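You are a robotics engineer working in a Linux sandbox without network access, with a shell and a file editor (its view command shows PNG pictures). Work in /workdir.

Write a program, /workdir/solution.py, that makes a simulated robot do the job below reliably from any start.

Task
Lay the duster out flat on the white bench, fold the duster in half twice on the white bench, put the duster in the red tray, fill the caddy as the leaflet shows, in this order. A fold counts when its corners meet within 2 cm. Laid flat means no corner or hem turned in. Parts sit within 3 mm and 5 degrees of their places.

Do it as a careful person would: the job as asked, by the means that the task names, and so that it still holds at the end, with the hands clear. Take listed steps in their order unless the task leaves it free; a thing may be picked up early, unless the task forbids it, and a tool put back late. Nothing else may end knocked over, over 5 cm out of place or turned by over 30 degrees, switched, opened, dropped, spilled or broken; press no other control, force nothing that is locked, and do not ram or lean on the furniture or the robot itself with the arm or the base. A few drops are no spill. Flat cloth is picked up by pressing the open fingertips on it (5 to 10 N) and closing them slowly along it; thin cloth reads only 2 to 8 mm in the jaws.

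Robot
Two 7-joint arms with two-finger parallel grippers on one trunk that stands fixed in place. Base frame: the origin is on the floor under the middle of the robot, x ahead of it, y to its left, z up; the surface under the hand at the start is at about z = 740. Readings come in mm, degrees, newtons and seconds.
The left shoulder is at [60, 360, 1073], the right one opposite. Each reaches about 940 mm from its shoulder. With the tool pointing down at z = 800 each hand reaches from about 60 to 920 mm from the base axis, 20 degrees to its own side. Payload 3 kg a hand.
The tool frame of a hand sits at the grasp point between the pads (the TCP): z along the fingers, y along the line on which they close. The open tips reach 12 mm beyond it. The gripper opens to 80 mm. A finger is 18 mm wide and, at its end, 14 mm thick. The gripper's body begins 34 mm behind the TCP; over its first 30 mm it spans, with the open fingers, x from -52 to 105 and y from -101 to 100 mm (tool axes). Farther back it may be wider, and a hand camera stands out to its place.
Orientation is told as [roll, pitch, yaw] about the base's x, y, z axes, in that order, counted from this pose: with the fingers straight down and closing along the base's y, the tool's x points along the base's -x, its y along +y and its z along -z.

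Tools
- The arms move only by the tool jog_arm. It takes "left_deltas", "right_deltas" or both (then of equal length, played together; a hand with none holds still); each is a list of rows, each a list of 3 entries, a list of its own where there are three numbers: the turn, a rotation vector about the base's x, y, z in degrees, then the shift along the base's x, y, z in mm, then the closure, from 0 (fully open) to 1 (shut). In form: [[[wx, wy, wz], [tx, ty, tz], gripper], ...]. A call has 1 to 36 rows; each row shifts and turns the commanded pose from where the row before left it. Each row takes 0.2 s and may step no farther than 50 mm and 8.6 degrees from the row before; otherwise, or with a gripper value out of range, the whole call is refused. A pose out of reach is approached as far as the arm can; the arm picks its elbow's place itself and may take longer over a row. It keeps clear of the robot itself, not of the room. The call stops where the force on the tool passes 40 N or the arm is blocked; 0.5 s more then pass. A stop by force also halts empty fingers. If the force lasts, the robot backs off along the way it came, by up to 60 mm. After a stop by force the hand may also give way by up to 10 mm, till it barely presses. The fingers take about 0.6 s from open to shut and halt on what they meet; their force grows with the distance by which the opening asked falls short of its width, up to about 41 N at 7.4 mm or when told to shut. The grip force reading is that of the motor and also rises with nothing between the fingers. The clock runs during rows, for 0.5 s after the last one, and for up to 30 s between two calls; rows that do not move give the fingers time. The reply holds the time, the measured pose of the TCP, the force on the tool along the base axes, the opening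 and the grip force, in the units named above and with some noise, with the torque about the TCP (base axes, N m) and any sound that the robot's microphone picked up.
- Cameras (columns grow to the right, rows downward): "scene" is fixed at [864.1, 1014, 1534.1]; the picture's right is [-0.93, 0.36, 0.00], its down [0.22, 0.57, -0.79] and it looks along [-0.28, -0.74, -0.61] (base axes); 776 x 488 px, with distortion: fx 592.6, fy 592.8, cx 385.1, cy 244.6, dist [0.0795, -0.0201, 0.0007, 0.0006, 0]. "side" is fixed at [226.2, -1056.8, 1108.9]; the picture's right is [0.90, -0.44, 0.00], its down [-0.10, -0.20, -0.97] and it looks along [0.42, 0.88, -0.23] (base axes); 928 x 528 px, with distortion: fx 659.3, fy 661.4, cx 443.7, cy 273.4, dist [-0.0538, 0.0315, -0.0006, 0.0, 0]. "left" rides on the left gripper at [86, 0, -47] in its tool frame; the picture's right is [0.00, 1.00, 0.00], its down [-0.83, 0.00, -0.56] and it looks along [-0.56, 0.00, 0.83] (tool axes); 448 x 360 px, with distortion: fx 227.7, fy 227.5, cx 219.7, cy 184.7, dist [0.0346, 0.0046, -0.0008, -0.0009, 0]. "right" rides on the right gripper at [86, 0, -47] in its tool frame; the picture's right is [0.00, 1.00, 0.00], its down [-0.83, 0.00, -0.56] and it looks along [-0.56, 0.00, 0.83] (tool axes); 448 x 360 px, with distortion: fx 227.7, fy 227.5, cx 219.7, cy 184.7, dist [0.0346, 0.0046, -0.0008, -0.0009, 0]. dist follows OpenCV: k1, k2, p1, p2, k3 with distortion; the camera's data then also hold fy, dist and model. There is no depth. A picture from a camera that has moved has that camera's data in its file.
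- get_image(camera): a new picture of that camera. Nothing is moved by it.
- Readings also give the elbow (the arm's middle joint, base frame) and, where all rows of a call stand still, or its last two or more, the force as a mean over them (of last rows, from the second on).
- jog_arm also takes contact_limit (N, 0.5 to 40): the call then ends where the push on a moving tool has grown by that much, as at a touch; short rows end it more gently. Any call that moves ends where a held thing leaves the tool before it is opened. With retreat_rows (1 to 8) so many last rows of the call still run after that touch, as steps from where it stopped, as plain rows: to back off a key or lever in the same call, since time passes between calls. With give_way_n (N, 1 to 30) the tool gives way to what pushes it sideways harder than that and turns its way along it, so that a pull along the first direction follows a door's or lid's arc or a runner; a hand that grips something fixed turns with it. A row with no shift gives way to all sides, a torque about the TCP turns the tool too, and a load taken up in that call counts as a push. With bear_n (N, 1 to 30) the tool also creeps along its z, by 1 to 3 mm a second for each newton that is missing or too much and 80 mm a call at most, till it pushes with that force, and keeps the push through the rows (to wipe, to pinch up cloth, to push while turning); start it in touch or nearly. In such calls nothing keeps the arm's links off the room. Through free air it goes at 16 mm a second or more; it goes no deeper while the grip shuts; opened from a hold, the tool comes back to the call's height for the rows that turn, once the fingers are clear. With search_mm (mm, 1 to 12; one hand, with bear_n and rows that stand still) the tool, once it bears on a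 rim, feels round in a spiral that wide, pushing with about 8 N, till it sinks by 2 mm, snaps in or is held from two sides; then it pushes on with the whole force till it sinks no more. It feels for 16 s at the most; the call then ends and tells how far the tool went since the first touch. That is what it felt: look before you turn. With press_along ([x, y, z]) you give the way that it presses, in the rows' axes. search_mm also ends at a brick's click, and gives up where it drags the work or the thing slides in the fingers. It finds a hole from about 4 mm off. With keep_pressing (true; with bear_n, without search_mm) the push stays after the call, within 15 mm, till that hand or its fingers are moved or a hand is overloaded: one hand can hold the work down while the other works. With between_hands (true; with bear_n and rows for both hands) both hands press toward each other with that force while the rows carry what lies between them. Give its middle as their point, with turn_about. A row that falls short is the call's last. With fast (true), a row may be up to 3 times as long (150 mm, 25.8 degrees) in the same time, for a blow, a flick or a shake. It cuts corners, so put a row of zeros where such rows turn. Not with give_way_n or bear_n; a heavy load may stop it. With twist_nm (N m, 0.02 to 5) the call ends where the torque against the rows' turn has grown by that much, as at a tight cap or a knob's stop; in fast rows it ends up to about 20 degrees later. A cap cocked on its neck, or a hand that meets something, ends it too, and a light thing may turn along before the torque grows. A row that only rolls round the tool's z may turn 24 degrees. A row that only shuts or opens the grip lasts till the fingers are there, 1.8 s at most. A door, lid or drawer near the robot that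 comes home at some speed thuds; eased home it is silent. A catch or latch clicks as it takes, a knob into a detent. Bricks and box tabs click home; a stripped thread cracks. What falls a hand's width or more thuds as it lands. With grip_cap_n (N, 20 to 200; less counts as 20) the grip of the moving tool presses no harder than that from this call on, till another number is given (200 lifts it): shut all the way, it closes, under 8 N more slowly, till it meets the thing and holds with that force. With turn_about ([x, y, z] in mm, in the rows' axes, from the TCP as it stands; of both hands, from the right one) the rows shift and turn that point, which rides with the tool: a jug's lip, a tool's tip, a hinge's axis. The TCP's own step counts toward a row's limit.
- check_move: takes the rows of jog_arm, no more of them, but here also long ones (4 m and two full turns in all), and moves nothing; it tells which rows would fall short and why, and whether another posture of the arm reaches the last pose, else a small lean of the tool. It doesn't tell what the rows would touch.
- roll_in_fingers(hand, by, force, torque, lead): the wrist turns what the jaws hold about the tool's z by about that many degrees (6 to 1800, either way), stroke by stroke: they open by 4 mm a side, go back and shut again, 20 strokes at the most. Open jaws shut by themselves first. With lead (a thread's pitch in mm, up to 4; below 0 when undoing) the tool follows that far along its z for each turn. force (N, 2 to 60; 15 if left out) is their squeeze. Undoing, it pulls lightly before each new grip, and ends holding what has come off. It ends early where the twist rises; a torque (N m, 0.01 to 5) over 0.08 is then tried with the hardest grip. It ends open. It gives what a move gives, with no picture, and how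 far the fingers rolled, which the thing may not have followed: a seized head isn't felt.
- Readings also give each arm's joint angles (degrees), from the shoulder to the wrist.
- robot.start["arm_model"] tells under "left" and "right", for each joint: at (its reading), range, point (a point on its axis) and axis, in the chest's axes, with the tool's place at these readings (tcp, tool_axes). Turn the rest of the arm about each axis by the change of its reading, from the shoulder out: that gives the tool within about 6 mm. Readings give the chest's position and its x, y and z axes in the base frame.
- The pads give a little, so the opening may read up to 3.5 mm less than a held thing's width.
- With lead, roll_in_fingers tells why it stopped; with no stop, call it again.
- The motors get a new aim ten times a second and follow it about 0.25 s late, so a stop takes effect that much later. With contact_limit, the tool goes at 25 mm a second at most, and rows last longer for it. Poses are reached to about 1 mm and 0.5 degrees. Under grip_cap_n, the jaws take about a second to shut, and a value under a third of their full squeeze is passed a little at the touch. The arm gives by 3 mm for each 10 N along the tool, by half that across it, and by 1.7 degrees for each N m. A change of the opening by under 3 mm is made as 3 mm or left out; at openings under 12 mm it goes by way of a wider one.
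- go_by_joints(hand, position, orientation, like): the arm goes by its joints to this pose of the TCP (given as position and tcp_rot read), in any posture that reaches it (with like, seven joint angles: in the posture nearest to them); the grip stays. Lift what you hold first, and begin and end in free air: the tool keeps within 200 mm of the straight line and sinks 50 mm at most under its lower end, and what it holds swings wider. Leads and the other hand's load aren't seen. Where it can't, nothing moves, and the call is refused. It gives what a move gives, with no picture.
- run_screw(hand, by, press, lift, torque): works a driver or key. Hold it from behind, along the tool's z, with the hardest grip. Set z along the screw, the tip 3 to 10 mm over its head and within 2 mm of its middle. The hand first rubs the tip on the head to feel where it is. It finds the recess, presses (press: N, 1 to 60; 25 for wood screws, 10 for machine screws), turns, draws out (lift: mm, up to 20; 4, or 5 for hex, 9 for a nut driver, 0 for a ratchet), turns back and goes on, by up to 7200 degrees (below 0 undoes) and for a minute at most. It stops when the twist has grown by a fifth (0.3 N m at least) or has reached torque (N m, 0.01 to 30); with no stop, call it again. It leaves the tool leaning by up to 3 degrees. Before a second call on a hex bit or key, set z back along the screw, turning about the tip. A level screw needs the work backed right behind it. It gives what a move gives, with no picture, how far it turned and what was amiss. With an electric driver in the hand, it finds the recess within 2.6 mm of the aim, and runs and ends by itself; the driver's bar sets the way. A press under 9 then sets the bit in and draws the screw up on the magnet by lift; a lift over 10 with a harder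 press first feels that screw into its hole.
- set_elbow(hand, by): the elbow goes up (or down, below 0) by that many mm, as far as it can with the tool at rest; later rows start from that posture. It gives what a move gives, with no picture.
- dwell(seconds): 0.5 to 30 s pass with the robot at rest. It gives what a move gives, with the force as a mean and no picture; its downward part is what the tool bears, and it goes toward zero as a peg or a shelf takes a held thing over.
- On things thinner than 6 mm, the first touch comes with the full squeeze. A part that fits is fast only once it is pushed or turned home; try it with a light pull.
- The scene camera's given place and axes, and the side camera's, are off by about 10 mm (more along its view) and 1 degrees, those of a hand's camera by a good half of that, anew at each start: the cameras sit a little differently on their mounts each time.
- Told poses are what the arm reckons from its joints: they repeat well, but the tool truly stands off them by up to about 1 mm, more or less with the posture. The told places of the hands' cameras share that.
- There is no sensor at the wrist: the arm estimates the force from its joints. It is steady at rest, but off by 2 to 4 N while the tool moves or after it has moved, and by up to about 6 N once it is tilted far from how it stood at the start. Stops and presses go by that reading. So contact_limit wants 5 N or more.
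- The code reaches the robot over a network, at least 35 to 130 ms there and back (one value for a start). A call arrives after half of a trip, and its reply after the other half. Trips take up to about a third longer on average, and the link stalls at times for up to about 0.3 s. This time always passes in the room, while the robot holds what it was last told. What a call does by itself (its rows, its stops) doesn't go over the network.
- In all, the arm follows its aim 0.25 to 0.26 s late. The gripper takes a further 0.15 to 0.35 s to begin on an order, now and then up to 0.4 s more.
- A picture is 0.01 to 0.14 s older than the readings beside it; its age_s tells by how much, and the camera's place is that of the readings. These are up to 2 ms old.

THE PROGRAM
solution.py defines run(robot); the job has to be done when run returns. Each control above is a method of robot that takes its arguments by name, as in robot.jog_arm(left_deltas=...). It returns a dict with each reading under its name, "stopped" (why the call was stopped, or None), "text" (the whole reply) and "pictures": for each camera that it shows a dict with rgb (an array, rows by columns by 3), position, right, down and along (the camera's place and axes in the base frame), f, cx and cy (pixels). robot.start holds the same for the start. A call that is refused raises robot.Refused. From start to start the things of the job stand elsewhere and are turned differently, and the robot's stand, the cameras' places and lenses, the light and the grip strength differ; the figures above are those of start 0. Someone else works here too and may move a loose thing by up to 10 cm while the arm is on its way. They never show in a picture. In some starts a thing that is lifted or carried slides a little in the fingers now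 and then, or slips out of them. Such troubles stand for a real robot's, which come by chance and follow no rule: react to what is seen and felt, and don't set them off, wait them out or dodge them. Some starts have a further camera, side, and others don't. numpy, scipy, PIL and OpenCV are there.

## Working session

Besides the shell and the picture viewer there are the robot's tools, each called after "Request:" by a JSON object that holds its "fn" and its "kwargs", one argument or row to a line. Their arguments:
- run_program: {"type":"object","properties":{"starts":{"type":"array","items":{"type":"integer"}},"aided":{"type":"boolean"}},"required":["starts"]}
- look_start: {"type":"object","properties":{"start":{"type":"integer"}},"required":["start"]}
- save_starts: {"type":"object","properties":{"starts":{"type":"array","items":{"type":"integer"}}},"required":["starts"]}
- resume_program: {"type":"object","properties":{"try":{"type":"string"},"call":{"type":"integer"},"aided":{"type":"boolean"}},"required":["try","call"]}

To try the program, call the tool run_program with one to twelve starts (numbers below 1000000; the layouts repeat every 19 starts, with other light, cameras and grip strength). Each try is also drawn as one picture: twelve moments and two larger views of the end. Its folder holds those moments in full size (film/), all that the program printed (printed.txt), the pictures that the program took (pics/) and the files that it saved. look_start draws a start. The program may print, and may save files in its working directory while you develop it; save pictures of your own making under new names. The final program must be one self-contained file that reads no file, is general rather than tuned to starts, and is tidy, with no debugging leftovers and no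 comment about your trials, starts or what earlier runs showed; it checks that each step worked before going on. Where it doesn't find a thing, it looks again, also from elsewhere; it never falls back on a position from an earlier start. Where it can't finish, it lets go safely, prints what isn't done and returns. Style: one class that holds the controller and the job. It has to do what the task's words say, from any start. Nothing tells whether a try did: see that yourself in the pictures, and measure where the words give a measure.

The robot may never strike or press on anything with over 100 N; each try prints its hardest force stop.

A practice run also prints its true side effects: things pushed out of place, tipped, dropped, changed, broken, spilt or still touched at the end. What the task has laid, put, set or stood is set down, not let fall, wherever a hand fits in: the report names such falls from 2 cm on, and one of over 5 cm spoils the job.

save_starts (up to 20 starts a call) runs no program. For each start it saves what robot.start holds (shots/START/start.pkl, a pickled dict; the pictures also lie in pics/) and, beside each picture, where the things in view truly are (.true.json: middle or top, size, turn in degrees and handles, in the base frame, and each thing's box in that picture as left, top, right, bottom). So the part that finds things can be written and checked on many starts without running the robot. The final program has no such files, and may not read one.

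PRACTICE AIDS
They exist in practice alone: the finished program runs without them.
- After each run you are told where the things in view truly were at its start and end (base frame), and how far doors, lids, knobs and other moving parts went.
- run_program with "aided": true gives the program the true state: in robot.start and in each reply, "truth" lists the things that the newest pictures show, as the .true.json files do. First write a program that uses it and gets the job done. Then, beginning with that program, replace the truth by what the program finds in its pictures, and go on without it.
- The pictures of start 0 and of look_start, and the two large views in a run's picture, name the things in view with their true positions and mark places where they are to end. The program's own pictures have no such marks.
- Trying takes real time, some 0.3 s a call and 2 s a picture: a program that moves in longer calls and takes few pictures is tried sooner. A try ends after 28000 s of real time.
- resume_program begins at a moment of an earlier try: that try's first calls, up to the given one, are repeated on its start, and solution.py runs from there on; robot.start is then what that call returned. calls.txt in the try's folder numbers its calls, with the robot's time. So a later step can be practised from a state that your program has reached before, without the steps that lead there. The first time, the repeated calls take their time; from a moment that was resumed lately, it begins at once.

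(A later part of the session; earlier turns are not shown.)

```bash
cd /workdir && cat src/c_see.py src/d_survey.py
```

```text
    # ---------------------------------------------------------------- cameras

    def picture(self, camera):
        shot = self.robot.get_image(camera=camera)['pictures'][camera]
        view = {'camera': camera, 'rgb': np.asarray(shot['rgb']), 'place': np.array(shot['position'], float),
                'axes': np.column_stack([shot['right'], shot['down'], shot['along']]),
                'focal': np.array([shot['f'], shot.get('fy', shot['f'])]), 'centre': np.array([shot['cx'], shot['cy']]),
                'dist': np.array(shot.get('dist', np.zeros(5)), float)}
        return self.toned(view)

    def toned(self, view):
        """Adds each pixel's tone against the bench, whose shading is fitted as a smooth field."""
        soft = cv2.GaussianBlur(view['rgb'].astype(np.float32), (0, 0), 0.7) + 4
        rows, columns = np.indices(soft.shape[:2])
        x, y = columns / soft.shape[1] - 0.5, rows / soft.shape[0] - 0.5
        terms = np.stack([np.ones_like(x), x, y, x * x, x * y, y * y], -1)
        u, v = columns[:CLEAR_ROWS:6, ::6].ravel(), rows[:CLEAR_ROWS:6, ::6].ravel()
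        ground, light, basis = self.on_level(view, np.column_stack([u, v]), BENCH), np.log(soft[v, u]), terms[v, u]
        grey = np.ptp(light, axis=1) < 0.3
        likely = grey & (ground[:, 0] > 250) & (ground[:, 0] < 950) & (np.abs(ground[:, 1]) < 620)
        likely = likely if likely.sum() > 50 else np.ones_like(grey)
        keep = likely & (light.mean(1) > np.percentile(light[likely].mean(1), 75) - 0.25)
        for _ in range(3):
            field = np.linalg.solve(basis[keep].T @ basis[keep] + np.diag([1e-6] + [0.3] * 5), basis[keep].T @ light[keep])
            keep = likely & (np.abs(light - basis @ field).max(1) < 0.15)
        red, green, blue = np.moveaxis(soft / np.exp(terms @ field), -1, 0)
        total = red + green + blue
        tones = np.stack([np.log(total / 3), (red - green) / total, ((red + green) / 2 - blue) / total], -1)
        return dict(view, soft=soft, tones=tones.astype(np.float32))

    def lens(self, view, mount=None):
        """The camera's place and axes, corrected by what is known of its mount."""
        mount = self.mount[view['camera']] if mount is None else mount
        return view['place'] + view['axes'] @ mount[:3], view['axes'] @ spin(mount[3:])

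    def project(self, view, points, mount=None):
        place, axes = self.lens(view, mount)
        local = (np.asarray(points, float) - place) @ axes
        depth = np.maximum(local[..., 2], 1e-3)
        x, y = np.clip(local[..., 0] / depth, -3, 3), np.clip(local[..., 1] / depth, -3, 3)
        k1, k2, p1, p2, k3 = view['dist']
        r2 = np.minimum(x * x + y * y, 2.5)
        radial = 1 + r2 * (k1 + r2 * (k2 + r2 * k3))
        return np.stack([x * radial + 2 * p1 * x * y + p2 * (r2 + 2 * x * x),
                         y * radial + p1 * (r2 + 2 * y * y) + 2 * p2 * x * y], -1) * view['focal'] + view['centre']

    def on_level(self, view, pixels, z):
        """Where the lines of sight through these pixels meet the level z."""
        (fx, fy), (cx, cy) = view['focal'], view['centre']
        flat = cv2.undistortPoints(np.asarray(pixels, float).reshape(-1, 1, 2), np.array([[fx, 0, cx], [0, fy, cy], [0, 0, 1]]), view['dist'])
        place, axes = self.lens(view)
        lines = np.column_stack([flat[:, 0], np.ones(len(flat))]) @ axes.T
        return place + lines * ((z - place[2]) / np.minimum(lines[:, 2], -1e-3))[:, None]

    def tones_at(self, view, points):
        """The tones seen at these points, and which of them lie in the picture clear of the fingers."""
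        u, v = np.moveaxis(np.rint(self.project(view, points)).astype(int), -1, 0)
        seen = (u >= 0) & (u < view['rgb'].shape[1]) & (v >= 0) & (v < CLEAR_ROWS)
        return view['tones'][v * seen, u * seen], seen

    @staticmethod
    def aim(target, out, distance, slant=0.0):
        """The hand pose whose camera sees `target` clear of the fingers, from `slant` degrees toward `out`."""
        turn = facing(out, slant - 24)
        toward = spin(slant * np.cross(UP, unit(at(out, 0)))) @ UP
        return target + toward * distance - turn @ CAMERA, turn

    # ---------------------------------------------------------------- finding things

    @staticmethod
    def yellow(view):
        """For each pixel, the share of it that is duster."""
        red, green, blue = np.moveaxis(cv2.GaussianBlur(view['rgb'].astype(np.float32), (0, 0), 0.8), -1, 0)
        chroma = np.minimum(red, green) - blue
        sure = (chroma > 0.17 * (red + green + blue) + 6) & (green > 0.68 * red) & (green < 1.15 * red)
        sure = cv2.erode(sure.astype(np.uint8), np.ones((3, 3), np.uint8)).astype(np.float32)
        weight = cv2.blur(sure, (9, 9))
        level = cv2.blur(chroma * sure, (9, 9)) / np.maximum(weight, 1e-4)
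        return np.where(weight > 0.02, np.maximum(np.clip(chroma / np.maximum(level, 1), 0, 1), sure), 0).astype(np.float32)

    @staticmethod
    def red(view):
        return view['tones'][..., 1] * 2.5

    def patch(self, view, colour, height):
        """The outline of the largest patch of a colour on the bench, counter-clockwise with a point every 2 mm."""
        fine = cv2.resize(colour(view), None, fx=3, fy=3, interpolation=cv2.INTER_CUBIC)
        best, most, (low, high) = None, 7000.0, self.bench_area(0)
        for contour in cv2.findContours((fine > 0.5).astype(np.uint8), cv2.RETR_EXTERNAL, cv2.CHAIN_APPROX_NONE)[0]:
            if len(contour) > 200:
                points = self.on_level(view, (contour[:, 0] - 1.0) / 3, BENCH + height)[:, :2]
                size = cv2.contourArea(points.astype(np.float32))
                if size > most and np.all((low < points.mean(0)) & (points.mean(0) < high)):
                    best, most = points, size
        return None if best is None else evenly(np.mean([np.roll(best, k, 0) for k in range(-3, 4)], 0), 2.0)

    def likeness(self, views, marks, poses):
        """How well the marks match the pictures at each of these poses, from 0 to 1."""
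        cos, sin = np.cos(np.radians(poses[:, 2:])), np.sin(np.radians(poses[:, 2:]))
        points, normals = (np.stack([cos * m[:, 0] - sin * m[:, 1], sin * m[:, 0] + cos * m[:, 1], 0 * cos + m[:, 2]], -1) for m in (marks, marks[:, 3:]))
        points += np.column_stack([poses[:, :2], np.full(len(poses), BENCH)])[:, None]
        colour = np.hypot(marks[:, 7], marks[:, 8])
        spread = np.column_stack([0.07 + 0.28 * np.abs(marks[:, 6]) + colour, 0.016 + 0.27 * np.abs(marks[:, 7:9])])
        weight = np.maximum(marks[:, 9], 0) * (1 + 30 * colour)
        total, cover = 0.0, 0.15 * len(views)
        for view in views:
            tones, seen = self.tones_at(view, points)
            match = np.exp(-0.5 * (((tones - marks[:, 6:9]) / spread) ** 2).sum(-1)) * seen
            front = (normals * unit(self.lens(view)[0] - points)).sum(-1)
            own = weight * np.maximum(front - 0.15, 0)
            ring = (marks[:, 9] < 0) & (front < 0.15)
            share = (own * seen).sum(1) / (own.sum(1) + 1e-9)
            total = total + (own * match).sum(1) / (own.sum(1) + 1e-9) - 0.8 * share * (ring * match).sum(1) / (ring.sum(1) + 1e-9)
            cover = cover + share
        return total / cover

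    def search(self, views, thing, low, high, step, taken=None):
        """The best pose of a thing in a region, away from the points `taken`, with its likeness."""
        cells = np.stack(np.meshgrid(np.arange(low[0], high[0], step), np.arange(low[1], high[1], step), [thing['yaws'][len(thing['yaws']) // 2]]), -1).reshape(-1, 3)
        if taken is not None:
            cells = cells[cKDTree(taken[:, :2]).query(cells[:, :2], distance_upper_bound=20)[0] > 16]
        if not len(cells):
            return np.r_[low[:2], 0], 0.0
        cells = cells[np.argsort(-self.likeness(views, thing['key'], cells))[:250 if step < 10 else 700]]
        poses = np.array([(x, y, yaw) for x, y, _ in cells for yaw in thing['yaws']], float)
        turning = len(thing['yaws']) > 1
        moves = np.array([(x, y, yaw) for x in (-step, 0, step) for y in (-step, 0, step) for yaw in ((-12, 0, 12) if turning else (0,))])
        for scale in (0.5, 0.3, 0.15):
            poses = (poses[np.argsort(-self.likeness(views, thing['marks'], poses))[:6], None] + moves * scale).reshape(-1, 3)
        scores = self.likeness(views, thing['marks'], poses)
        return poses[np.argmax(scores)], scores.max()

    def edges(self, view, thing, pose, reach):
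        """Points on the thing's rim as seen, their outward directions, and the brightness steps found next to them."""
        hull = thing['hull']
        pixels = self.project(view, posed(hull, pose))
        ring = cv2.convexHull(pixels.astype(np.float32), returnPoints=False)[:, 0]
        points, normals = [], []
        for a, b in zip(ring, np.roll(ring, -1)):
            step = pixels[b] - pixels[a]
            count = int(np.clip(np.linalg.norm(step) / 3, 1, 60))
            trim = 0.06 if count > 4 else 0.0
            points += [hull[a] + (hull[b] - hull[a]) * (trim + (1 - 2 * trim) * (k + 0.5) / count) for k in range(count)]
            normals += [unit([step[1], -step[0]])] * count
        points, normals = np.array(points), np.array(normals)
        spots = self.project(view, posed(points, pose))
        offsets = np.arange(-reach - 1, reach + 1.1, 0.5)
        probes = (spots[:, None] + normals[:, None] * offsets[:, None]).astype(np.float32)
        colours = cv2.remap(view['soft'], probes[..., 0], probes[..., 1], cv2.INTER_LINEAR)
        slope = (colours[:, 4:] - colours[:, :-4]).sum(2)
        marks = thing['marks'][thing['marks'][:, 9] > 0]
        if marks[0, 6] > 0:
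            slope *= np.where(points[:, 2] > thing['height'] - 1, -1, 1)[:, None] if thing['upright'] else 1
        peak = np.clip(np.argmax(slope * np.exp(-(offsets[2:-2] / reach) ** 2 / 2), 1), 1, slope.shape[1] - 2)
        before, top, after = (slope[np.arange(len(peak)), peak + k] for k in (-1, 0, 1))
        shift = offsets[2 + peak] + 0.25 * np.clip((after - before) / np.maximum(2 * top - before - after, 1e-3), -2, 2)
        keep = (top > 22) & (spots > 3).all(1) & (spots[:, 0] < view['rgb'].shape[1] - 4) & (spots[:, 1] < CLEAR_ROWS + 8)
        return points[keep], normals[keep], (spots + normals * shift[:, None])[keep]

    def settle(self, views, thing, pose, reaches=(5, 3, 2), hand=None):
        """Fits the thing's rim to the pictures, and a hand's camera mount with it; also tells each view's agreement."""
        values = np.r_[pose, 0.0, self.mount[hand] if hand else []]
        for reach in reaches:
            found = [self.edges(view, thing, values[:3], reach) for view in views]

            def misfits(x):
                return [((self.project(view, posed(points, x), x[4:] if hand else None) - steps) * normals).sum(1) + x[3]
                        for view, (points, normals, steps) in zip(views, found)]

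            def misfit(x):
                return np.concatenate(misfits(x) + [(x[:3] - pose) * 0.01, x[3:4] * 2, x[4:] * np.array([0.04] * 3 + [0.5] * 3)[:len(x) - 4]])

            values = least_squares(misfit, values, loss='cauchy', f_scale=reach / 5).x
            if hand:
                self.mount[hand] = values[4:]
        return values[:3], np.array([np.mean(np.abs(m) < 0.8) if len(m) > 8 else np.nan for m in misfits(values)])

    def label_side(self, views, pose):
        """The caddy's pose, turned so that its dark pockets lie where they should."""
        rims = np.array([at(POCKETS[name], RIM) + ray(a) * PARTS[name]['girth'] * 0.42
                         for name in PARTS if PARTS[name]['round'] for a in range(0, 360, 20)])

        def lightness(candidate):
            return np.mean(np.concatenate([tones[seen, 0] for tones, seen in (self.tones_at(v, posed(rims, candidate)) for v in views)]))

        return min((pose, pose + [0, 0, 180]), key=lightness)

    def bench_edge(self, views, start, way):
        """How far the bench's top reaches from `start` along `way`."""
        runs = np.arange(0.0, 500.0, 4.0)
        points = at(start, BENCH) + runs[:, None, None] * way + np.linspace(-110, 110, 12)[:, None] * np.cross(UP, way)
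        dark, count = 0, 0
        for view in views:
            tones, seen = self.tones_at(view, points)
            dark = dark + (seen & (tones[..., 0] < -0.4) & (np.abs(tones[..., 2]) < 0.06) & (tones[..., 1] < 0.06)).sum(1)
            count = count + seen.sum(1)
        ends = np.flatnonzero((dark > 0.55 * count) | (count == 0))
        return runs[ends[0] if len(ends) else -1] - 10


    # ---------------------------------------------------------------- the survey

    def look(self, **aims):
        """Takes each named hand to its (target, side, distance, slant) and returns the hands' pictures in turn."""
        self.move({h: [self.risen(h, 980), self.aim(at(spot, BENCH), ray(out), distance, slant) + (0.0,)]
                   for h, (spot, out, distance, slant) in aims.items()}, rest=1)
        return [self.picture(h) for h in aims]

    def bench_area(self, margin):
        """The lowest and highest x and y on the bench, less a margin; generous while its edges aren't known."""
        if self.right_edge is None:
            return (300, -650), (960, 650)
        low = np.array([self.near_edge, self.right_edge])
        return low + margin, low + (BENCH_DEPTH - margin, BENCH_WIDTH - margin)

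    def hunt_caddy(self, views):
        """The caddy's rough pose, from these pictures or from further ones."""
        latest = views
        for spot in ((520, 300), (620, 100), (620, 480), (450, 480), (450, 50), None):
            pose, score = self.search(latest, CADDY, *self.bench_area(60), 16)
            self.note('hunt', pose.round(), round(score, 2))
            if score > 0.38:
                return pose
            if spot is not None:
                latest = [self.look(left=(spot, out, 520, 10))[0] for out in (180, 120)]
                views += latest
        raise GiveUp('the caddy was not found')

    def part_stations(self):
        x = self.near_edge + 150
        return [((x, 140), 130, 400, 15), ((x, 440), 200, 400, 15), ((x + 70, 280), 180, 500, 0)]

    def caddy_stations(self, caddy):
        return [(caddy, 260, 340, 10), (caddy - 80 * AHEAD, 90, 390, 20), (caddy, 10, 370, 0)]

    def fit_caddy(self, views, pose, hand=None):
        pose = self.search(views, CADDY, pose - 40, pose + 41, 10)[0]
        pose, agreement = self.settle(views, CADDY, pose, (12, 6, 3, 2), hand)
        self.things['caddy'] = CADDY, self.label_side(views, pose)
        self.note('caddy', pose.round(1), agreement.round(2), self.mount['left'].round(1))

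    def survey(self):
        """Finds everything on the bench and works out how the hands' cameras truly sit."""
        self.move({h: self.risen(h, 1100) for h in HANDS})
        left, _ = self.look(left=((520, 280), 180, 500, 0), right=((540, -330), 180, 500, 0))
        tray, right = self.see_tray((540, -330), 500.0)
        left, right = [left], [right]

        def look_on(*stations):
            for pair in zip(*stations):
                for views, view in zip((left, right), self.look(**dict(zip(HANDS, pair)))):
                    views.append(view)

        self.near_edge = tray[0] - self.bench_edge(right, tray, -AHEAD)
        look_on(self.part_stations(), [(tray - 170 * ACROSS, 180, 420, 0), (tray + 210 * ACROSS, 180, 440, 0)])
        self.right_edge = tray[1] - self.bench_edge(right, tray, -ACROSS)
        caddy = self.hunt_caddy(left)
        look_on(self.caddy_stations(caddy), [(tray, 180, 300, 0), (tray + 40 * ACROSS, 330, 400, 5), (tray, 270, 330, 10)])
        self.fit_caddy(left, caddy, 'left')
        tray, agreement = self.settle(right, TRAY, tray, (12, 6, 3, 2), 'right')
        self.things['tray'] = TRAY, tray
        self.near_edge = tray[0] - self.bench_edge(right, tray, -AHEAD)
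        self.right_edge = tray[1] - self.bench_edge(right, tray, -ACROSS)
        self.note('tray', tray.round(1), agreement.round(2), self.mount['right'].round(1), 'edges', round(self.near_edge), round(self.right_edge))
        pose, score = self.search(left, LEAFLET, (self.near_edge + 300, -150), (self.near_edge + BENCH_DEPTH, 600), 8)
        if score > 0.3:
            self.things['leaflet'] = LEAFLET, pose
        heap = self.patch(right[2], self.yellow, 2.0)
        heap = self.see_duster(np.array([self.near_edge + 250, 0, 0])) if heap is None else heap
        self.find_parts(left, list(PARTS), heap)
        return heap

    def blanked(self, view, heap):
        """The picture with the heaped duster painted over, since its colour is near the brush's."""
        bulk = np.vstack([heap[::8] + BENCH * UP, heap[::8] * 0.8 + heap.mean(0) * 0.2 + (BENCH + 55) * UP])
        cover = cv2.convexHull(self.project(view, bulk).astype(np.int32))
        return dict(view, tones=cv2.fillConvexPoly(view['tones'].copy(), cover, (0, 0, 0)))

    def find_parts(self, views, names, heap=None):
        """Finds these parts, the clearest first; one that is faint or may have fallen is looked at from close by."""
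        for name in names:
            self.things.pop(name, None)

        def best(name, pictures):
            if name == 'brush' and heap is not None:
                pictures = [self.blanked(view, heap) for view in pictures]
            low, high = self.bench_area(8)
            return max(((thing,) + self.search(pictures, thing, low + (0, 300), high - (150, 0), 6, self.skins())
                        for thing in [UPRIGHT[name]] + LYING[name] * (self.misses[name] > 0)), key=lambda find: find[2])

        found = {name: best(name, views) for name in names}
        for name in sorted(names, key=lambda n: -found[n][2]):
            thing, pose, score = found[name]
            if np.linalg.norm(self.skins()[:, :2] - pose[:2], axis=1).min() < 14:
                thing, pose, score = best(name, views)
            seen = views
            for spot in [pose] + [(self.near_edge + x, y) for x, y in ((150, 140), (150, 440), (200, -100))]:
                if score > 0.3 and (seen is not views or not self.misses[name]):
                    break
                seen = [self.look(left=(spot, out, 330, 22))[0] for out in (150, 260)]
                thing, pose, score = best(name, seen)
            self.note('part', name, thing['upright'], pose.round(), round(found[name][2], 2), round(score, 2), self.probe(name, pose))
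            if score > 0.25:
                self.things[name] = thing, self.settle(seen, thing, pose)[0]

    # ---------------------------------------------------------------- the tray

    def see_tray(self, near=None, distance=400.0):
        """Looks down on the tray, from elsewhere too if it isn't at `near`; returns its pose and the picture."""
        near = self.things['tray'][1] if near is None else near
        others = [(560, -330), (820, -450), (560, -50), (450, -480)]
        for tries in range(8):
            view = self.look(right=(near, 180, distance, np.clip((near[0] - 620) / 9, 0, 36)))[0]
            outline = self.patch(view, self.red, TRAY['height'])
            if outline is None:
                near, distance = others[tries % len(others)], 500.0
                continue
            near, sides, yaw = cv2.minAreaRect(outline[:, :2].astype(np.float32))
            self.note('see_tray', np.round(near), np.round(sides), round(yaw))
            if np.abs(np.subtract(sides, TRAY['girth'])).max() < 28:
                pose = self.settle([view], TRAY, np.r_[near, wrap(yaw, 90)], (8, 4, 2))[0]
                self.things['tray'] = TRAY, pose
                self.note('tray', pose.round(1), self.probe('tray', pose))
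                return pose, view
            distance = 500.0
        raise GiveUp('the red tray was not found')

    def slide_tray(self, goal):
        """Takes the tray by its rim and slides it to `goal`, in stages if no one hold reaches."""
        for _ in range(6):
            tray = self.see_tray()[0]
            if gap(tray, goal) < 16:
                return
            holds = []
            for side in range(0, 360, 90):
                outward = ray(tray[2] + side)
                place = at(tray, BENCH + 21) + outward * 121
                turn = facing(self.out_for('right', place, outward))
                for share in np.arange(1, 0.2, -0.1):
                    travel = at(goal[:2] - tray[:2], 0) * share
                    if all(300 < gap(p, SHOULDER['right']) < 778 for p in (place, place + travel)):
                        holds.append((share + 0.2 * abs(unit(travel) @ outward), place, turn, travel))
                        break
            for _, place, turn, travel in sorted(holds, key=lambda hold: -hold[0]):
                down = [(at(place, 900), turn, 0.72), (at(place, BENCH + 46),)]
                along = [(place + travel + UP,)]
                if not self.reachable({'right': down + along}):
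                    continue
                if self.move({'right': down}) and self.move({'right': (place,)}, 6, contact_limit=8):
                    self.jaws({'right': 0})
                    if 1.5 < self.width('right') < 9:
                        self.tray_home = tray if self.tray_home is None else self.tray_home
                        self.move({'right': along}, 30)
                        self.things['tray'] = TRAY, tray + at(self.place('right') - place, 0)
                    self.jaws({'right': 20})
                self.shift({'right': 60 * UP})
                break
        raise GiveUp('the tray could not be slid to its place')
```

```bash
cd /workdir && cat src/e_shape.py src/g_caddy.py src/h_main.py dev.py
```

```text
    # ---------------------------------------------------------------- the duster's shape

    def see_duster(self, near, distance=470.0, height=2.0):
        """Looks down on the duster, from elsewhere too if it isn't at `near`, and returns its outline."""
        self.move({h: self.risen(h, 900) for h in HANDS})
        for hand in HANDS:
            self.unwind(hand)
        others = [np.array([self.near_edge + x, y, 0]) for x, y in ((200, -300), (250, -20), (350, -400), (250, -150))]
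        for tries in range(7):
            self.move({'left': REST['left'] + (0.0,), 'right': self.aim(at(near, BENCH), -AHEAD, distance) + (0.0,)}, rest=1)
            self.view = self.picture('right')
            outline = self.patch(self.view, self.yellow, height)
            if outline is None:
                near, distance = others[tries % len(others)], 520.0
                continue
            low, high = outline.min(0), outline.max(0)
            if tries > 3 or (max(near[0] - low[0], high[0] - near[0]) < 0.52 * distance and gap((low + high) / 2, near) < 130):
                return outline
            near, distance = np.clip((low + high) / 2, (420, -520, 0), (720, 40, 0)), max(distance, high[0] - low[0] + 40)
        raise GiveUp('the duster was not found on the bench')

    @staticmethod
    def spread(outline):
        """The share of the duster's full area that an outline covers."""
        return cv2.contourArea(outline[:, :2].astype(np.float32)) / SIDE ** 2

    @staticmethod
    def depth_in(outline, point):
        return cv2.pointPolygonTest(outline[:, :2].astype(np.float32), (float(point[0]), float(point[1])), True)

    @staticmethod
    def straight(outline, index, way, limit, slack):
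        """How far the outline runs straight from a point, in which direction and through where."""
        points = outline[(index + way * np.arange(3, int(limit / 2) + 1)) % len(outline)]
        count = 12
        while count < len(points):
            along = unit(points[count] - points[0])
            if np.abs(np.cross(points[:count] - points[0], along)[:, 2]).max() > slack:
                break
            count += 1
        count = max(12, count - 3)
        along = np.linalg.svd(points[:count] - points[:count].mean(0), full_matrices=False)[2][0]
        return 2.0 * (count + 2), along * np.sign(along @ (points[count - 1] - points[0])), points[:count].mean(0)

    def corners(self, outline):
        """The outline's pointed places, each with its two edges."""
        back, on = np.roll(outline, 12, 0) - outline, np.roll(outline, -12, 0) - outline
        opening = np.degrees(np.arctan2(np.cross(on, back)[:, 2], (on * back).sum(1))) % 360
        found = []
        for index in np.flatnonzero(opening < 135):
            if opening[index] > opening[(index + np.arange(-10, 11)) % len(outline)].min():
                continue
            (run0, edge0, mean0), (run1, edge1, mean1) = (self.straight(outline, index, way, 110, 5) for way in (-1, 1))
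            angle = (heading(edge0) - heading(edge1)) % 360
            tip = outline[index]
            if 30 < angle < 140:
                cross = mean0 + edge0 * np.cross(mean1 - mean0, edge1)[2] / np.cross(edge0, edge1)[2]
                tip = cross if gap(cross, tip) < 9 else tip
            found.append({'index': index, 'tip': tip, 'back': edge0, 'on': edge1, 'angle': angle, 'run': min(run0, run1),
                          'blunt': gap(tip, outline[index])})
        return found

    @staticmethod
    def frame(outline):
        """The four corners, a long side first, of the quadrangle that an outline follows; None if it follows none."""
        box = np.column_stack([cv2.boxPoints(cv2.minAreaRect(outline[:, :2].astype(np.float32))), np.zeros(4)])
        box = box if np.cross(box[1] - box[0], box[2] - box[1])[2] > 0 else box[::-1]
        for _ in range(2):
            lines = []
            for a, b in zip(box, np.roll(box, -1, 0)):
                run, off = (outline - a) @ unit(b - a), np.cross(unit(b - a), outline - a)[:, 2]
                points = outline[(run > 12) & (run < gap(a, b) - 12) & (np.abs(off) < 25)]
                if len(points) < 20:
                    return None
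                lines.append((points.mean(0), np.linalg.svd(points - points.mean(0), full_matrices=False)[2][0]))
            box = np.array([m + e * np.cross(n - m, f)[2] / np.cross(e, f)[2] for (m, e), (n, f) in zip(lines[-1:] + lines[:-1], lines)])
        return box if gap(box[0], box[1]) > gap(box[1], box[2]) else np.roll(box, 1, 0)

    def flaws(self, outline, box, folds):
        """By how much each side of the box is too long, and by how much the outline misses each of its corners."""
        off = np.abs([self.depth_in(box, point) for point in outline])
        apart = np.linalg.norm(outline[:, None] - box, axis=2)
        dents = np.array([max(apart[:, k].min(), off[apart.argmin(1) == k].max(initial=0)) for k in range(4)])
        return np.linalg.norm(box - np.roll(box, -1, 0), axis=1) - SIZES[folds] * 2, dents

    def creases(self, outline, height):
        """The area of dark lines, cast by turned hems and loose layers, well inside the outline in the latest picture."""
        low, size = outline.min(0)[:2], np.ptp(outline, axis=0).astype(int) + 1
        x, y = np.meshgrid(low[0] + np.arange(size[0]), low[1] + np.arange(size[1]))
        pixels = self.project(self.view, np.stack([x, y, np.full_like(x, BENCH + height)], -1)).astype(np.float32)
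        light = np.log(cv2.remap(self.view['soft'][..., :2].sum(2), pixels, None, cv2.INTER_LINEAR, borderMode=cv2.BORDER_REPLICATE))
        inside = cv2.fillPoly(np.zeros(light.shape, np.uint8), [np.rint(outline[:, :2] - low).astype(np.int32)], 1)
        depth = cv2.distanceTransform(np.pad(inside, 1), cv2.DIST_L2, 3)[1:-1, 1:-1]
        weight = (depth > 4).astype(np.float32)
        fine, coarse = (cv2.GaussianBlur(light * weight, (0, 0), s) / (cv2.GaussianBlur(weight, (0, 0), s) + 1e-6) for s in (1.5, 7))
        return int(np.sum((fine - coarse < -0.045) & (depth > 11)))

    # ---------------------------------------------------------------- filling the caddy

    def pocket(self, name):
        caddy = self.things['caddy'][1]
        return np.r_[posed(at(POCKETS[name], 0), caddy)[:2], caddy[2]]

    def see_parts(self, loose):
        """Looks over the caddy and the parts afresh; returns those that aren't in their pockets."""
        views = [self.look(left=station)[0] for station in self.part_stations()]
        caddy = self.hunt_caddy(views)
        views += [self.look(left=station)[0] for station in self.caddy_stations(caddy)]
        self.fit_caddy(views, caddy)
        seated = {name: self.likeness(views[-3:], SEATED[name]['marks'], self.pocket(name)[None])[0] for name in PARTS}
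        self.note('seated', {n: (n not in loose, round(float(s), 2)) for n, s in seated.items()})
        loose = [name for name in PARTS if seated[name] < (0.42 if name in loose and self.misses[name] else 1 if name in loose else 0.12)]
        for name in set(PARTS) - set(loose):
            self.things[name] = SEATED[name], self.pocket(name)
        self.find_parts(views, loose)
        return loose

    def room(self, place, turn, opening, points):
        """The worth of a pose of the left hand: its clearance, less a little for a wound wrist."""
        if not self.in_range('left', place, turn):
            return -10.0
        return min(self.clearance(place, turn, opening, points, 3), 14) - max(0, self.wound('left', place, turn) - 80) / 12

    def grips(self, name):
        """Ways to take a part and set it in its pocket, the roomiest first: the hand's side at each, and its lean."""
        part, pose = self.things[name]
        points, height, pocket = self.skins(name), BENCH + part['height'] - 11, self.pocket(name)
        takes = range(0, 360, 15) if part['round'] else pose[2] + np.array([90, 270])
        puts = range(0, 360, 15) if part['round'] else pocket[2] + np.array([90, 270])
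        found = []
        for lean in (0, 10, -10, 20, -20, 28, -28):
            taking = {a: self.room(at(pose, height), facing(ray(a), lean), part['neck'] + 22, points) for a in takes}
            putting = {a: self.room(at(pocket, height + FLOOR), facing(ray(a), lean), part['neck'] + 9, points) for a in puts}
            found += [(min(taking[a], putting[b]) + (taking[a] + putting[b]) / 8 - abs(lean) / 10 - abs(wrap(a - b)) / 120, a, b, lean)
                      for a in takes for b in puts if min(taking[a], putting[b]) > 1]
        return sorted(found, reverse=True)

    def fallen_grips(self, name):
        """Ways to lift a fallen part and stand it on a free spot or, failing that, to lay it there turned to suit the hand."""
        part, pose = self.things[name]
        points, head = self.skins(name), spin(pose[2] * UP) @ part['turn'] @ UP
        opening = np.ptp(posed(part['hull'], pose) @ np.cross(UP, head)) + 22
        spots = np.array([(self.near_edge + x, y, 0) for x in range(110, 231, 30) for y in range(-60, 421, 30)], float)
        spot = spots[np.argmax(np.minimum(cKDTree(points[:, :2]).query(spots[:, :2])[0], 140) + spots[:, 1] / 100)]
        found = []
        for reach, lean, side in product((part['height'] - 14, part['height'] * 0.6), (50, 40, 20, 0, -20, -40), (1, -1)):
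            place = posed(part['origin'], pose) + head * reach
            place, turn = at(place, max(place[2], BENCH + 17)), facing(head * side, lean * side)
            taking, stands = self.room(place, turn, opening, points), lean >= 40
            for bearing in range(0, 360, 30) if stands else [225 - heading(head)]:
                put = at(spot, BENCH + reach) if stands else at(spot, place[2])
                put_turn = spin(bearing * UP) @ spin(90 * stands * np.cross(head, UP)) @ turn
                least = min(taking, self.room(put, put_turn, opening, points)) if taking > 1 else 0
                if least > 1:
                    found.append((min(least, 8) + 6 * stands + reach / 40 - abs(wrap(bearing)) / 100, place, turn, put, put_turn, opening))
        return sorted(found, key=lambda grip: -grip[0])

    def stand_up(self, grips):
        """Lifts a fallen part by the first of these grips that the arm can make, and sets it down again."""
        for _, place, turn, put, put_turn, opening in grips[:12] + grips[12::6]:
            down = [(at(place, 960), turn, 1 - opening / 80), (place + 40 * UP,)]
            over = [(at(place, 960),), (at(put, 960), put_turn), (put + 18 * UP,)]
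            if self.reachable({'left': down + [(place,)] + over}):
                break
        else:
            return
        self.note('stand_up', place.round(), turn[:, 2].round(2), put.round(), put_turn[:, 2].round(2))
        if self.move({'left': [self.risen('left', 960)] + down}) and self.move({'left': (place,)}, 6, contact_limit=8):
            self.jaws({'left': 0})
            self.note('gripped', self.width('left'))
            if self.holds('left') and not self.move({'left': over}, 25) and self.holds('left'):
                self.move({'left': [self.risen('left', 960), down[0][:2], (place + 18 * UP,)]}, 25)
            if self.holds('left'):
                self.shift({'left': -32 * UP}, step=3, contact_limit=6)
        self.jaws({'left': opening})
        self.move({'left': self.risen('left', 960)}, 20)
        self.move({'left': REST['left']})

    def headroom(self, name, start, end):
        """How high a part's foot has to be to pass over what stands between two places."""
        points = self.skins(name, 'leaflet')
        path = np.linspace(start[:2], end[:2], 40)
        near = cKDTree(path).query(points[:, :2])[0] < PARTS[name]['girth'] / 2 + 22
        return points[near, 2].max(initial=BENCH) + 18

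    def take(self, name, side, lean):
        """Looks at a part from just over it and grips it; returns the hand's place, or None."""
        part, pose = self.things[name]
        height, opening = BENCH + part['height'] - 11, part['neck'] + 22
        self.move({'left': [self.risen('left', 900), (at(pose, 910), facing(ray(side), lean), 0.0)]})
        self.move({'left': (at(pose, max(height + 62, 885)),)}, rest=1)
        views = [self.picture('left')]
        rough, score = self.search(views, part, pose - 12, pose + 12, 3)
        fine, agreement = self.settle(views, part, pose if gap(rough, pose) < 5 else rough, (8, 5, 3))
        self.note('take', name, side, lean, round(score, 2), (fine - pose).round(1), agreement.round(2), self.probe(name, fine))
        if score < 0.12:
            return None
        side += 0 if part['round'] else wrap(fine[2] - pose[2], 180)
        self.things[name] = part, fine
        if not (self.move({'left': (at(fine, height + 30), facing(ray(side), lean), 1 - opening / 80)}, 20) and
                self.move({'left': (at(fine, height),)}, 6, contact_limit=8)):
            return None
        self.jaws({'left': 0})
        self.note('gripped', self.width('left'), self.now['left_wrist_force'])
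        return self.place('left') if -6 < self.width('left') - part['neck'] < 6 else None

    def seat(self, name, side, lean):
        """Lowers the held part into its pocket, feeling for the opening if it meets the rim; tells whether it went in."""
        floor = BENCH + PARTS[name]['height'] - 11 + FLOOR
        depth = RIM - FLOOR
        if not self.move({'left': (at(self.pocket(name), floor + depth + 6), facing(ray(side), lean))}, 12, contact_limit=8, rest=2) and not self.holds('left'):
            return False
        bias = float(np.clip(self.now['left_wrist_force'][2], -5, 5))
        if not self.move({'left': (at(self.pocket(name), floor + depth - 10),)}, 2.5, contact_limit=5) and self.holds('left'):
            self.jog({'left': [[[0, 0, 0], [0, 0, 0], 1.0]] * 3}, bear_n=9 + bias, search_mm=5, press_along=[0, 0, -1])
            self.note('searched', (self.place('left') - at(self.pocket(name), floor)).round(1), self.now['text'][:200])
        if self.holds('left') and self.place('left')[2] < floor + depth - 6:
            self.move({'left': (at(self.place('left'), floor - 4),)}, 3, contact_limit=6)
        self.note('seat', name, (self.place('left') - at(self.pocket(name), floor)).round(1), self.now['left_wrist_force'], self.width('left'))
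        return self.holds('left') and self.place('left')[2] < floor + 13

    def release(self, name):
        self.jaws({'left': PARTS[name]['neck'] + 9})
        self.move({'left': [(self.place('left') + 25 * UP,), self.risen('left', 900)]}, 20)

    def next_part(self, loose):
        """The part to take next, with its grips: the first of the leaflet's present row that leaves the hand room."""
        choices = []
        for name in loose:
            grips = [] if name not in self.things else self.grips(name) if self.things[name][0]['upright'] else self.fallen_grips(name)
            if grips:
                choices.append((min(grips[0][0], 9) - 20 * (POCKETS[name][1] < 0) - 3 * self.misses[name], name, grips))
                if choices[-1][0] in (9, -11):
                    break
        return max(choices, key=lambda choice: choice[0], default=(0, None, []))[1:]

    def put_in(self, name, grips):
        """Moves one part from the bench into its pocket; tells whether that worked."""
        pose, hold = self.things[name][1], PARTS[name]['height'] - 11
        for _, take, put, lean in grips[:60:5]:
            pocket = self.pocket(name)
            level = max(self.headroom(name, pose, pocket) + hold, BENCH + hold + RIM + 30)
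            taking, putting = facing(ray(take), lean), facing(ray(put), lean)
            if self.reachable({'left': [(at(pose, 910), taking), (at(pose, BENCH + hold),), (at(pose, level),),
                                        (at(pocket, level), putting), (at(pocket, BENCH + hold),)]}):
                break
        else:
            return False
        origin = self.take(name, take, lean)
        if origin is None:
            self.jaws({'left': min(80, max(self.width('left'), PARTS[name]['neck'] + 22))})
            self.move({'left': self.risen('left', 900)}, 20)
            return False
        taking, level = self.turn('left'), max(level, 885)
        if self.move({'left': [(at(origin, level),), (at(pocket, level), putting)]}, 30, rest=1):
            caddy = self.things['caddy'][1]
            fine, agreement = self.settle([self.picture('left')], CADDY, caddy, (6, 3, 2))
            self.note('caddy', put, (fine - caddy).round(1), agreement.round(2), self.probe('caddy', fine), self.probe('pocket', name, fine))
            if agreement[0] > 0.4:
                self.things['caddy'] = CADDY, fine
                if self.seat(name, put + fine[2] - caddy[2], lean):
                    self.release(name)
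                    self.things[name] = SEATED[name], self.pocket(name)
                    return True
        if self.holds('left'):
            self.move({'left': [self.risen('left', level), (at(origin, level), taking), (origin + 16 * UP,)]}, 30)
            self.move({'left': (origin - 3 * UP,)}, 3, contact_limit=6)
        self.release(name)
        return False

    def fill_caddy(self):
        """Sets the parts in their pockets in the leaflet's order, looking everything over after a mishap and at the end."""
        self.move({'right': [self.risen('right', 950), REST['right']]})
        loose, fresh = list(PARTS), False
        while True:
            self.unwind('left')
            if not (fresh and loose):
                loose = self.see_parts(loose)
            if not loose:
                return
            hopeful = [name for name in loose if self.misses[name] < 7]
            if not hopeful:
                raise GiveUp('not in the caddy: ' + ', '.join(loose))
            name, grips = self.next_part(hopeful)
            upright = name is not None and self.things[name][0]['upright']
            fresh = upright and self.put_in(name, grips)
            if name is not None and not upright:
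                self.stand_up(grips)
            self.note('PUT', name, upright, fresh, grips[0][0] if grips else None)
            for tried in [name] if name else hopeful:
                self.misses[tried] += 0.5 if fresh else 1 if name else 2
            if fresh:
                loose.remove(name)

    # ---------------------------------------------------------------- the job

    def put_duster_away(self, near):
        """Clears room on the bench by sliding the tray aside, then flattens, folds and stows the duster."""
        self.parking = np.array([min(self.near_edge + BENCH_DEPTH - 123, 955), self.right_edge + 147, 0])
        standing = self.skins('tray', 'leaflet')
        self.zone = np.array([min(max(self.near_edge + 185, 520), self.parking[0] - 318),
                              np.clip(standing[:, 1].min() - 285, self.right_edge + 330, -220), 0])
        self.note('zone', self.zone.round(), 'parking', self.parking.round())
        self.move({'left': REST['left']})
        for _ in range(8):
            for _ in range(4):
                if self.tray_home is None or gap(self.things['tray'][1], self.parking) < 40:
                    break
                outline = self.see_duster(near)
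                if np.abs(outline - at(self.things['tray'][1], 0)).max(1).min() > 130:
                    break
                self.draw_out(outline, None)
            self.slide_tray(self.parking)
            if self.stow(self.fold_duster(near)):
                return
            near = self.zone
        raise GiveUp('the duster is not folded and in the tray')

    def stand_clear(self):
        """Sets down whatever a hand still holds and takes both hands up and away."""
        for hand in HANDS:
            if self.holds(hand):
                self.move({hand: (at(self.place(hand), TOUCH + 10),)}, 5, contact_limit=6)
                self.jaws({hand: min(80, self.width(hand) + 30)})
            self.move({hand: self.risen(hand, 980)})
        self.move({h: REST[h] + (0.0,) for h in HANDS})

    def work(self):
        steps = ['lay the duster flat, fold it twice and put it in the tray', 'fill the caddy']
        try:
            heap = self.survey()
            try:
                self.put_duster_away(heap.mean(0))
                steps.pop(0)
            finally:
                if self.tray_home is not None:
                    self.slide_tray(self.tray_home)
            self.fill_caddy()
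            print('The job is done.')
        except (GiveUp, self.robot.Refused) as reason:
            print('Not done: %s (%s).' % ('; '.join(steps), reason))
        self.stand_clear()


import time, pickle, json, traceback
class TimeUp(Exception): pass
class Spy:
    def __init__(s, robot): s.r = robot; s.start = robot.start; s.Refused = robot.Refused; s.truth = {}; s.n = 0; s.take(robot.start); s.t0 = time.time(); s.limit = 1e9
    def take(s, rep):
        for t in rep.get('truth', []) or []: s.truth[t['name'] + ('_top' if 'top' in t else '')] = t
        return rep
    def __getattr__(s, k):
        def f(**kw):
            if time.time() - s.t0 > s.limit: raise TimeUp()
            s.n += 1
            return s.take(getattr(s.r, k)(**kw))
        return f
class Dev(Job):
    short, tilt, spare, deeper, dip, spine = (27, 24), 15.0, 2.0, 10, 1.5, 8
    arc = ((0.12, 55), (0.32, 102), (0.5, 116), (0.68, 102), (0.86, 58), (0.97, 26), (1, 14))
    stow_route, crease_limit = ((190, 820), (90, 815), (20, 795), (0, 774)), (0, 250, 400)
    def adopt(j):
        j.robot.get_image(camera='scene'); T = j.T
        B = T['white bench_top']['top']; j.near_edge, j.right_edge = B[0] - 340, B[1] - 590
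        j.things['tray'] = TRAY, np.array([min(j.near_edge + 557, 955), j.right_edge + 147, 0]); j.things['caddy'] = CADDY, j.true('caddy')
        j.tray_home = np.array([B[0] - 150, B[1] - 325, 0])
        for k in PARTS:
            if j.true(k) is not None: j.things[k] = UPRIGHT[k], j.true(k)
        key = min(MOUNTS, key=lambda m: gap(m[0], j.true('caddy')))
        j.mount = {h: np.array(m) for h, m in zip(HANDS, key[1:])}
        j.parking = j.things['tray'][1].copy()
        j.zone = np.array([min(max(j.near_edge + 185, 520), min(j.near_edge + 557, 955) - 318), np.clip(j.skins('tray')[:, 1].min() - 285, j.right_edge + 330, -220), 0])
    last = None
    def laid(self, kind, ends): pass
    def __init__(self, robot):
        self.t0 = time.time(); self.shots = []
        super().__init__(Spy(robot)); self.T = self.robot.truth
        self.rng = np.random.default_rng(int(self.place('left').sum() * 10 + self.place('right').sum() * 7))
    def note(self, *a):
        if a:
            with open('log.txt', 'a') as f: print('[%3d %5.1f|%4.0f]' % (self.robot.n, self.now['time'], time.time() - self.t0), *a, file=f)
    def picture(self, cam):
        w = super().picture(cam); v = {k: x for k, x in w.items() if k not in ('soft', 'tones')}
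        v['truth'] = json.loads(json.dumps(self.T)); v['n'] = self.robot.n; v['mount'] = self.mount[cam].copy()
        v['last'] = self.last; v['tcp'] = self.place(cam); v['turn'] = self.turn(cam); v['width'] = self.width(cam)
        with open('views.pkl', 'ab') as f: pickle.dump(v, f)
        return w
    def true(self, name):
        for k, t in self.T.items():
            if k.split()[-1] == name: return np.r_[t['centre'][:2], t.get('yaw', 0)]
    def probe(self, a=None, b=None, c=None):
        if not self.T: return ''
        if isinstance(a, str) and a == 'pocket': return 'pocket err %s' % (posed(at(POCKETS[b], 0), c) - posed(at(POCKETS[b], 0), self.true('caddy')))[:2].round(1)
        if isinstance(a, str):
            if self.true(a) is None: return ''
            e = b - self.true(a); e[2] = wrap(e[2], 90 if a == 'tray' else 180); return 'err %s' % e.round(1)
        c = np.array(self.T['duster']['own_corners'], float)
        if a is None: return 'spread %.0f %s' % (max(np.linalg.norm(p - q) for p in c for q in c), (c - c.mean(0)).round().astype(int).tolist())
        k = np.argsort(c @ a); c = c[k]
        return [((p - q if p[2] > q[2] else q - p) @ np.column_stack([np.cross(a, UP), a, UP])).round().tolist() for p, q in (c[:2], c[2:])]
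    def see_duster(self, *a, **k):
        o = super().see_duster(*a, **k); d = self.T.get('duster')
        if d: self.note('TRUE', np.array(d['own_corners'], int).tolist(), 'top', d['top_z'], 'open', d['lies_open'])
        self.vary()
        return o
    def vary(self): pass
    def survey(self):
        heap = super().survey()
        if self.T:
            B = self.T['white bench_top']['top']
            self.note('SURVEY edges', round(self.near_edge - B[0] + 340), round(self.right_edge - B[1] + 590), {k: (p - self.true(k))[:2].round(1).tolist() for k, (_, p) in self.things.items() if k != 'leaflet' and self.true(k) is not None})
        return heap
def guarded(j, limit, f):
    j.robot.limit = limit
    try: f()
    except (GiveUp, TimeUp) as e: j.note('END', repr(e))
    except Exception: j.note('CRASH', traceback.format_exc())
    else: j.note('END ok')
```

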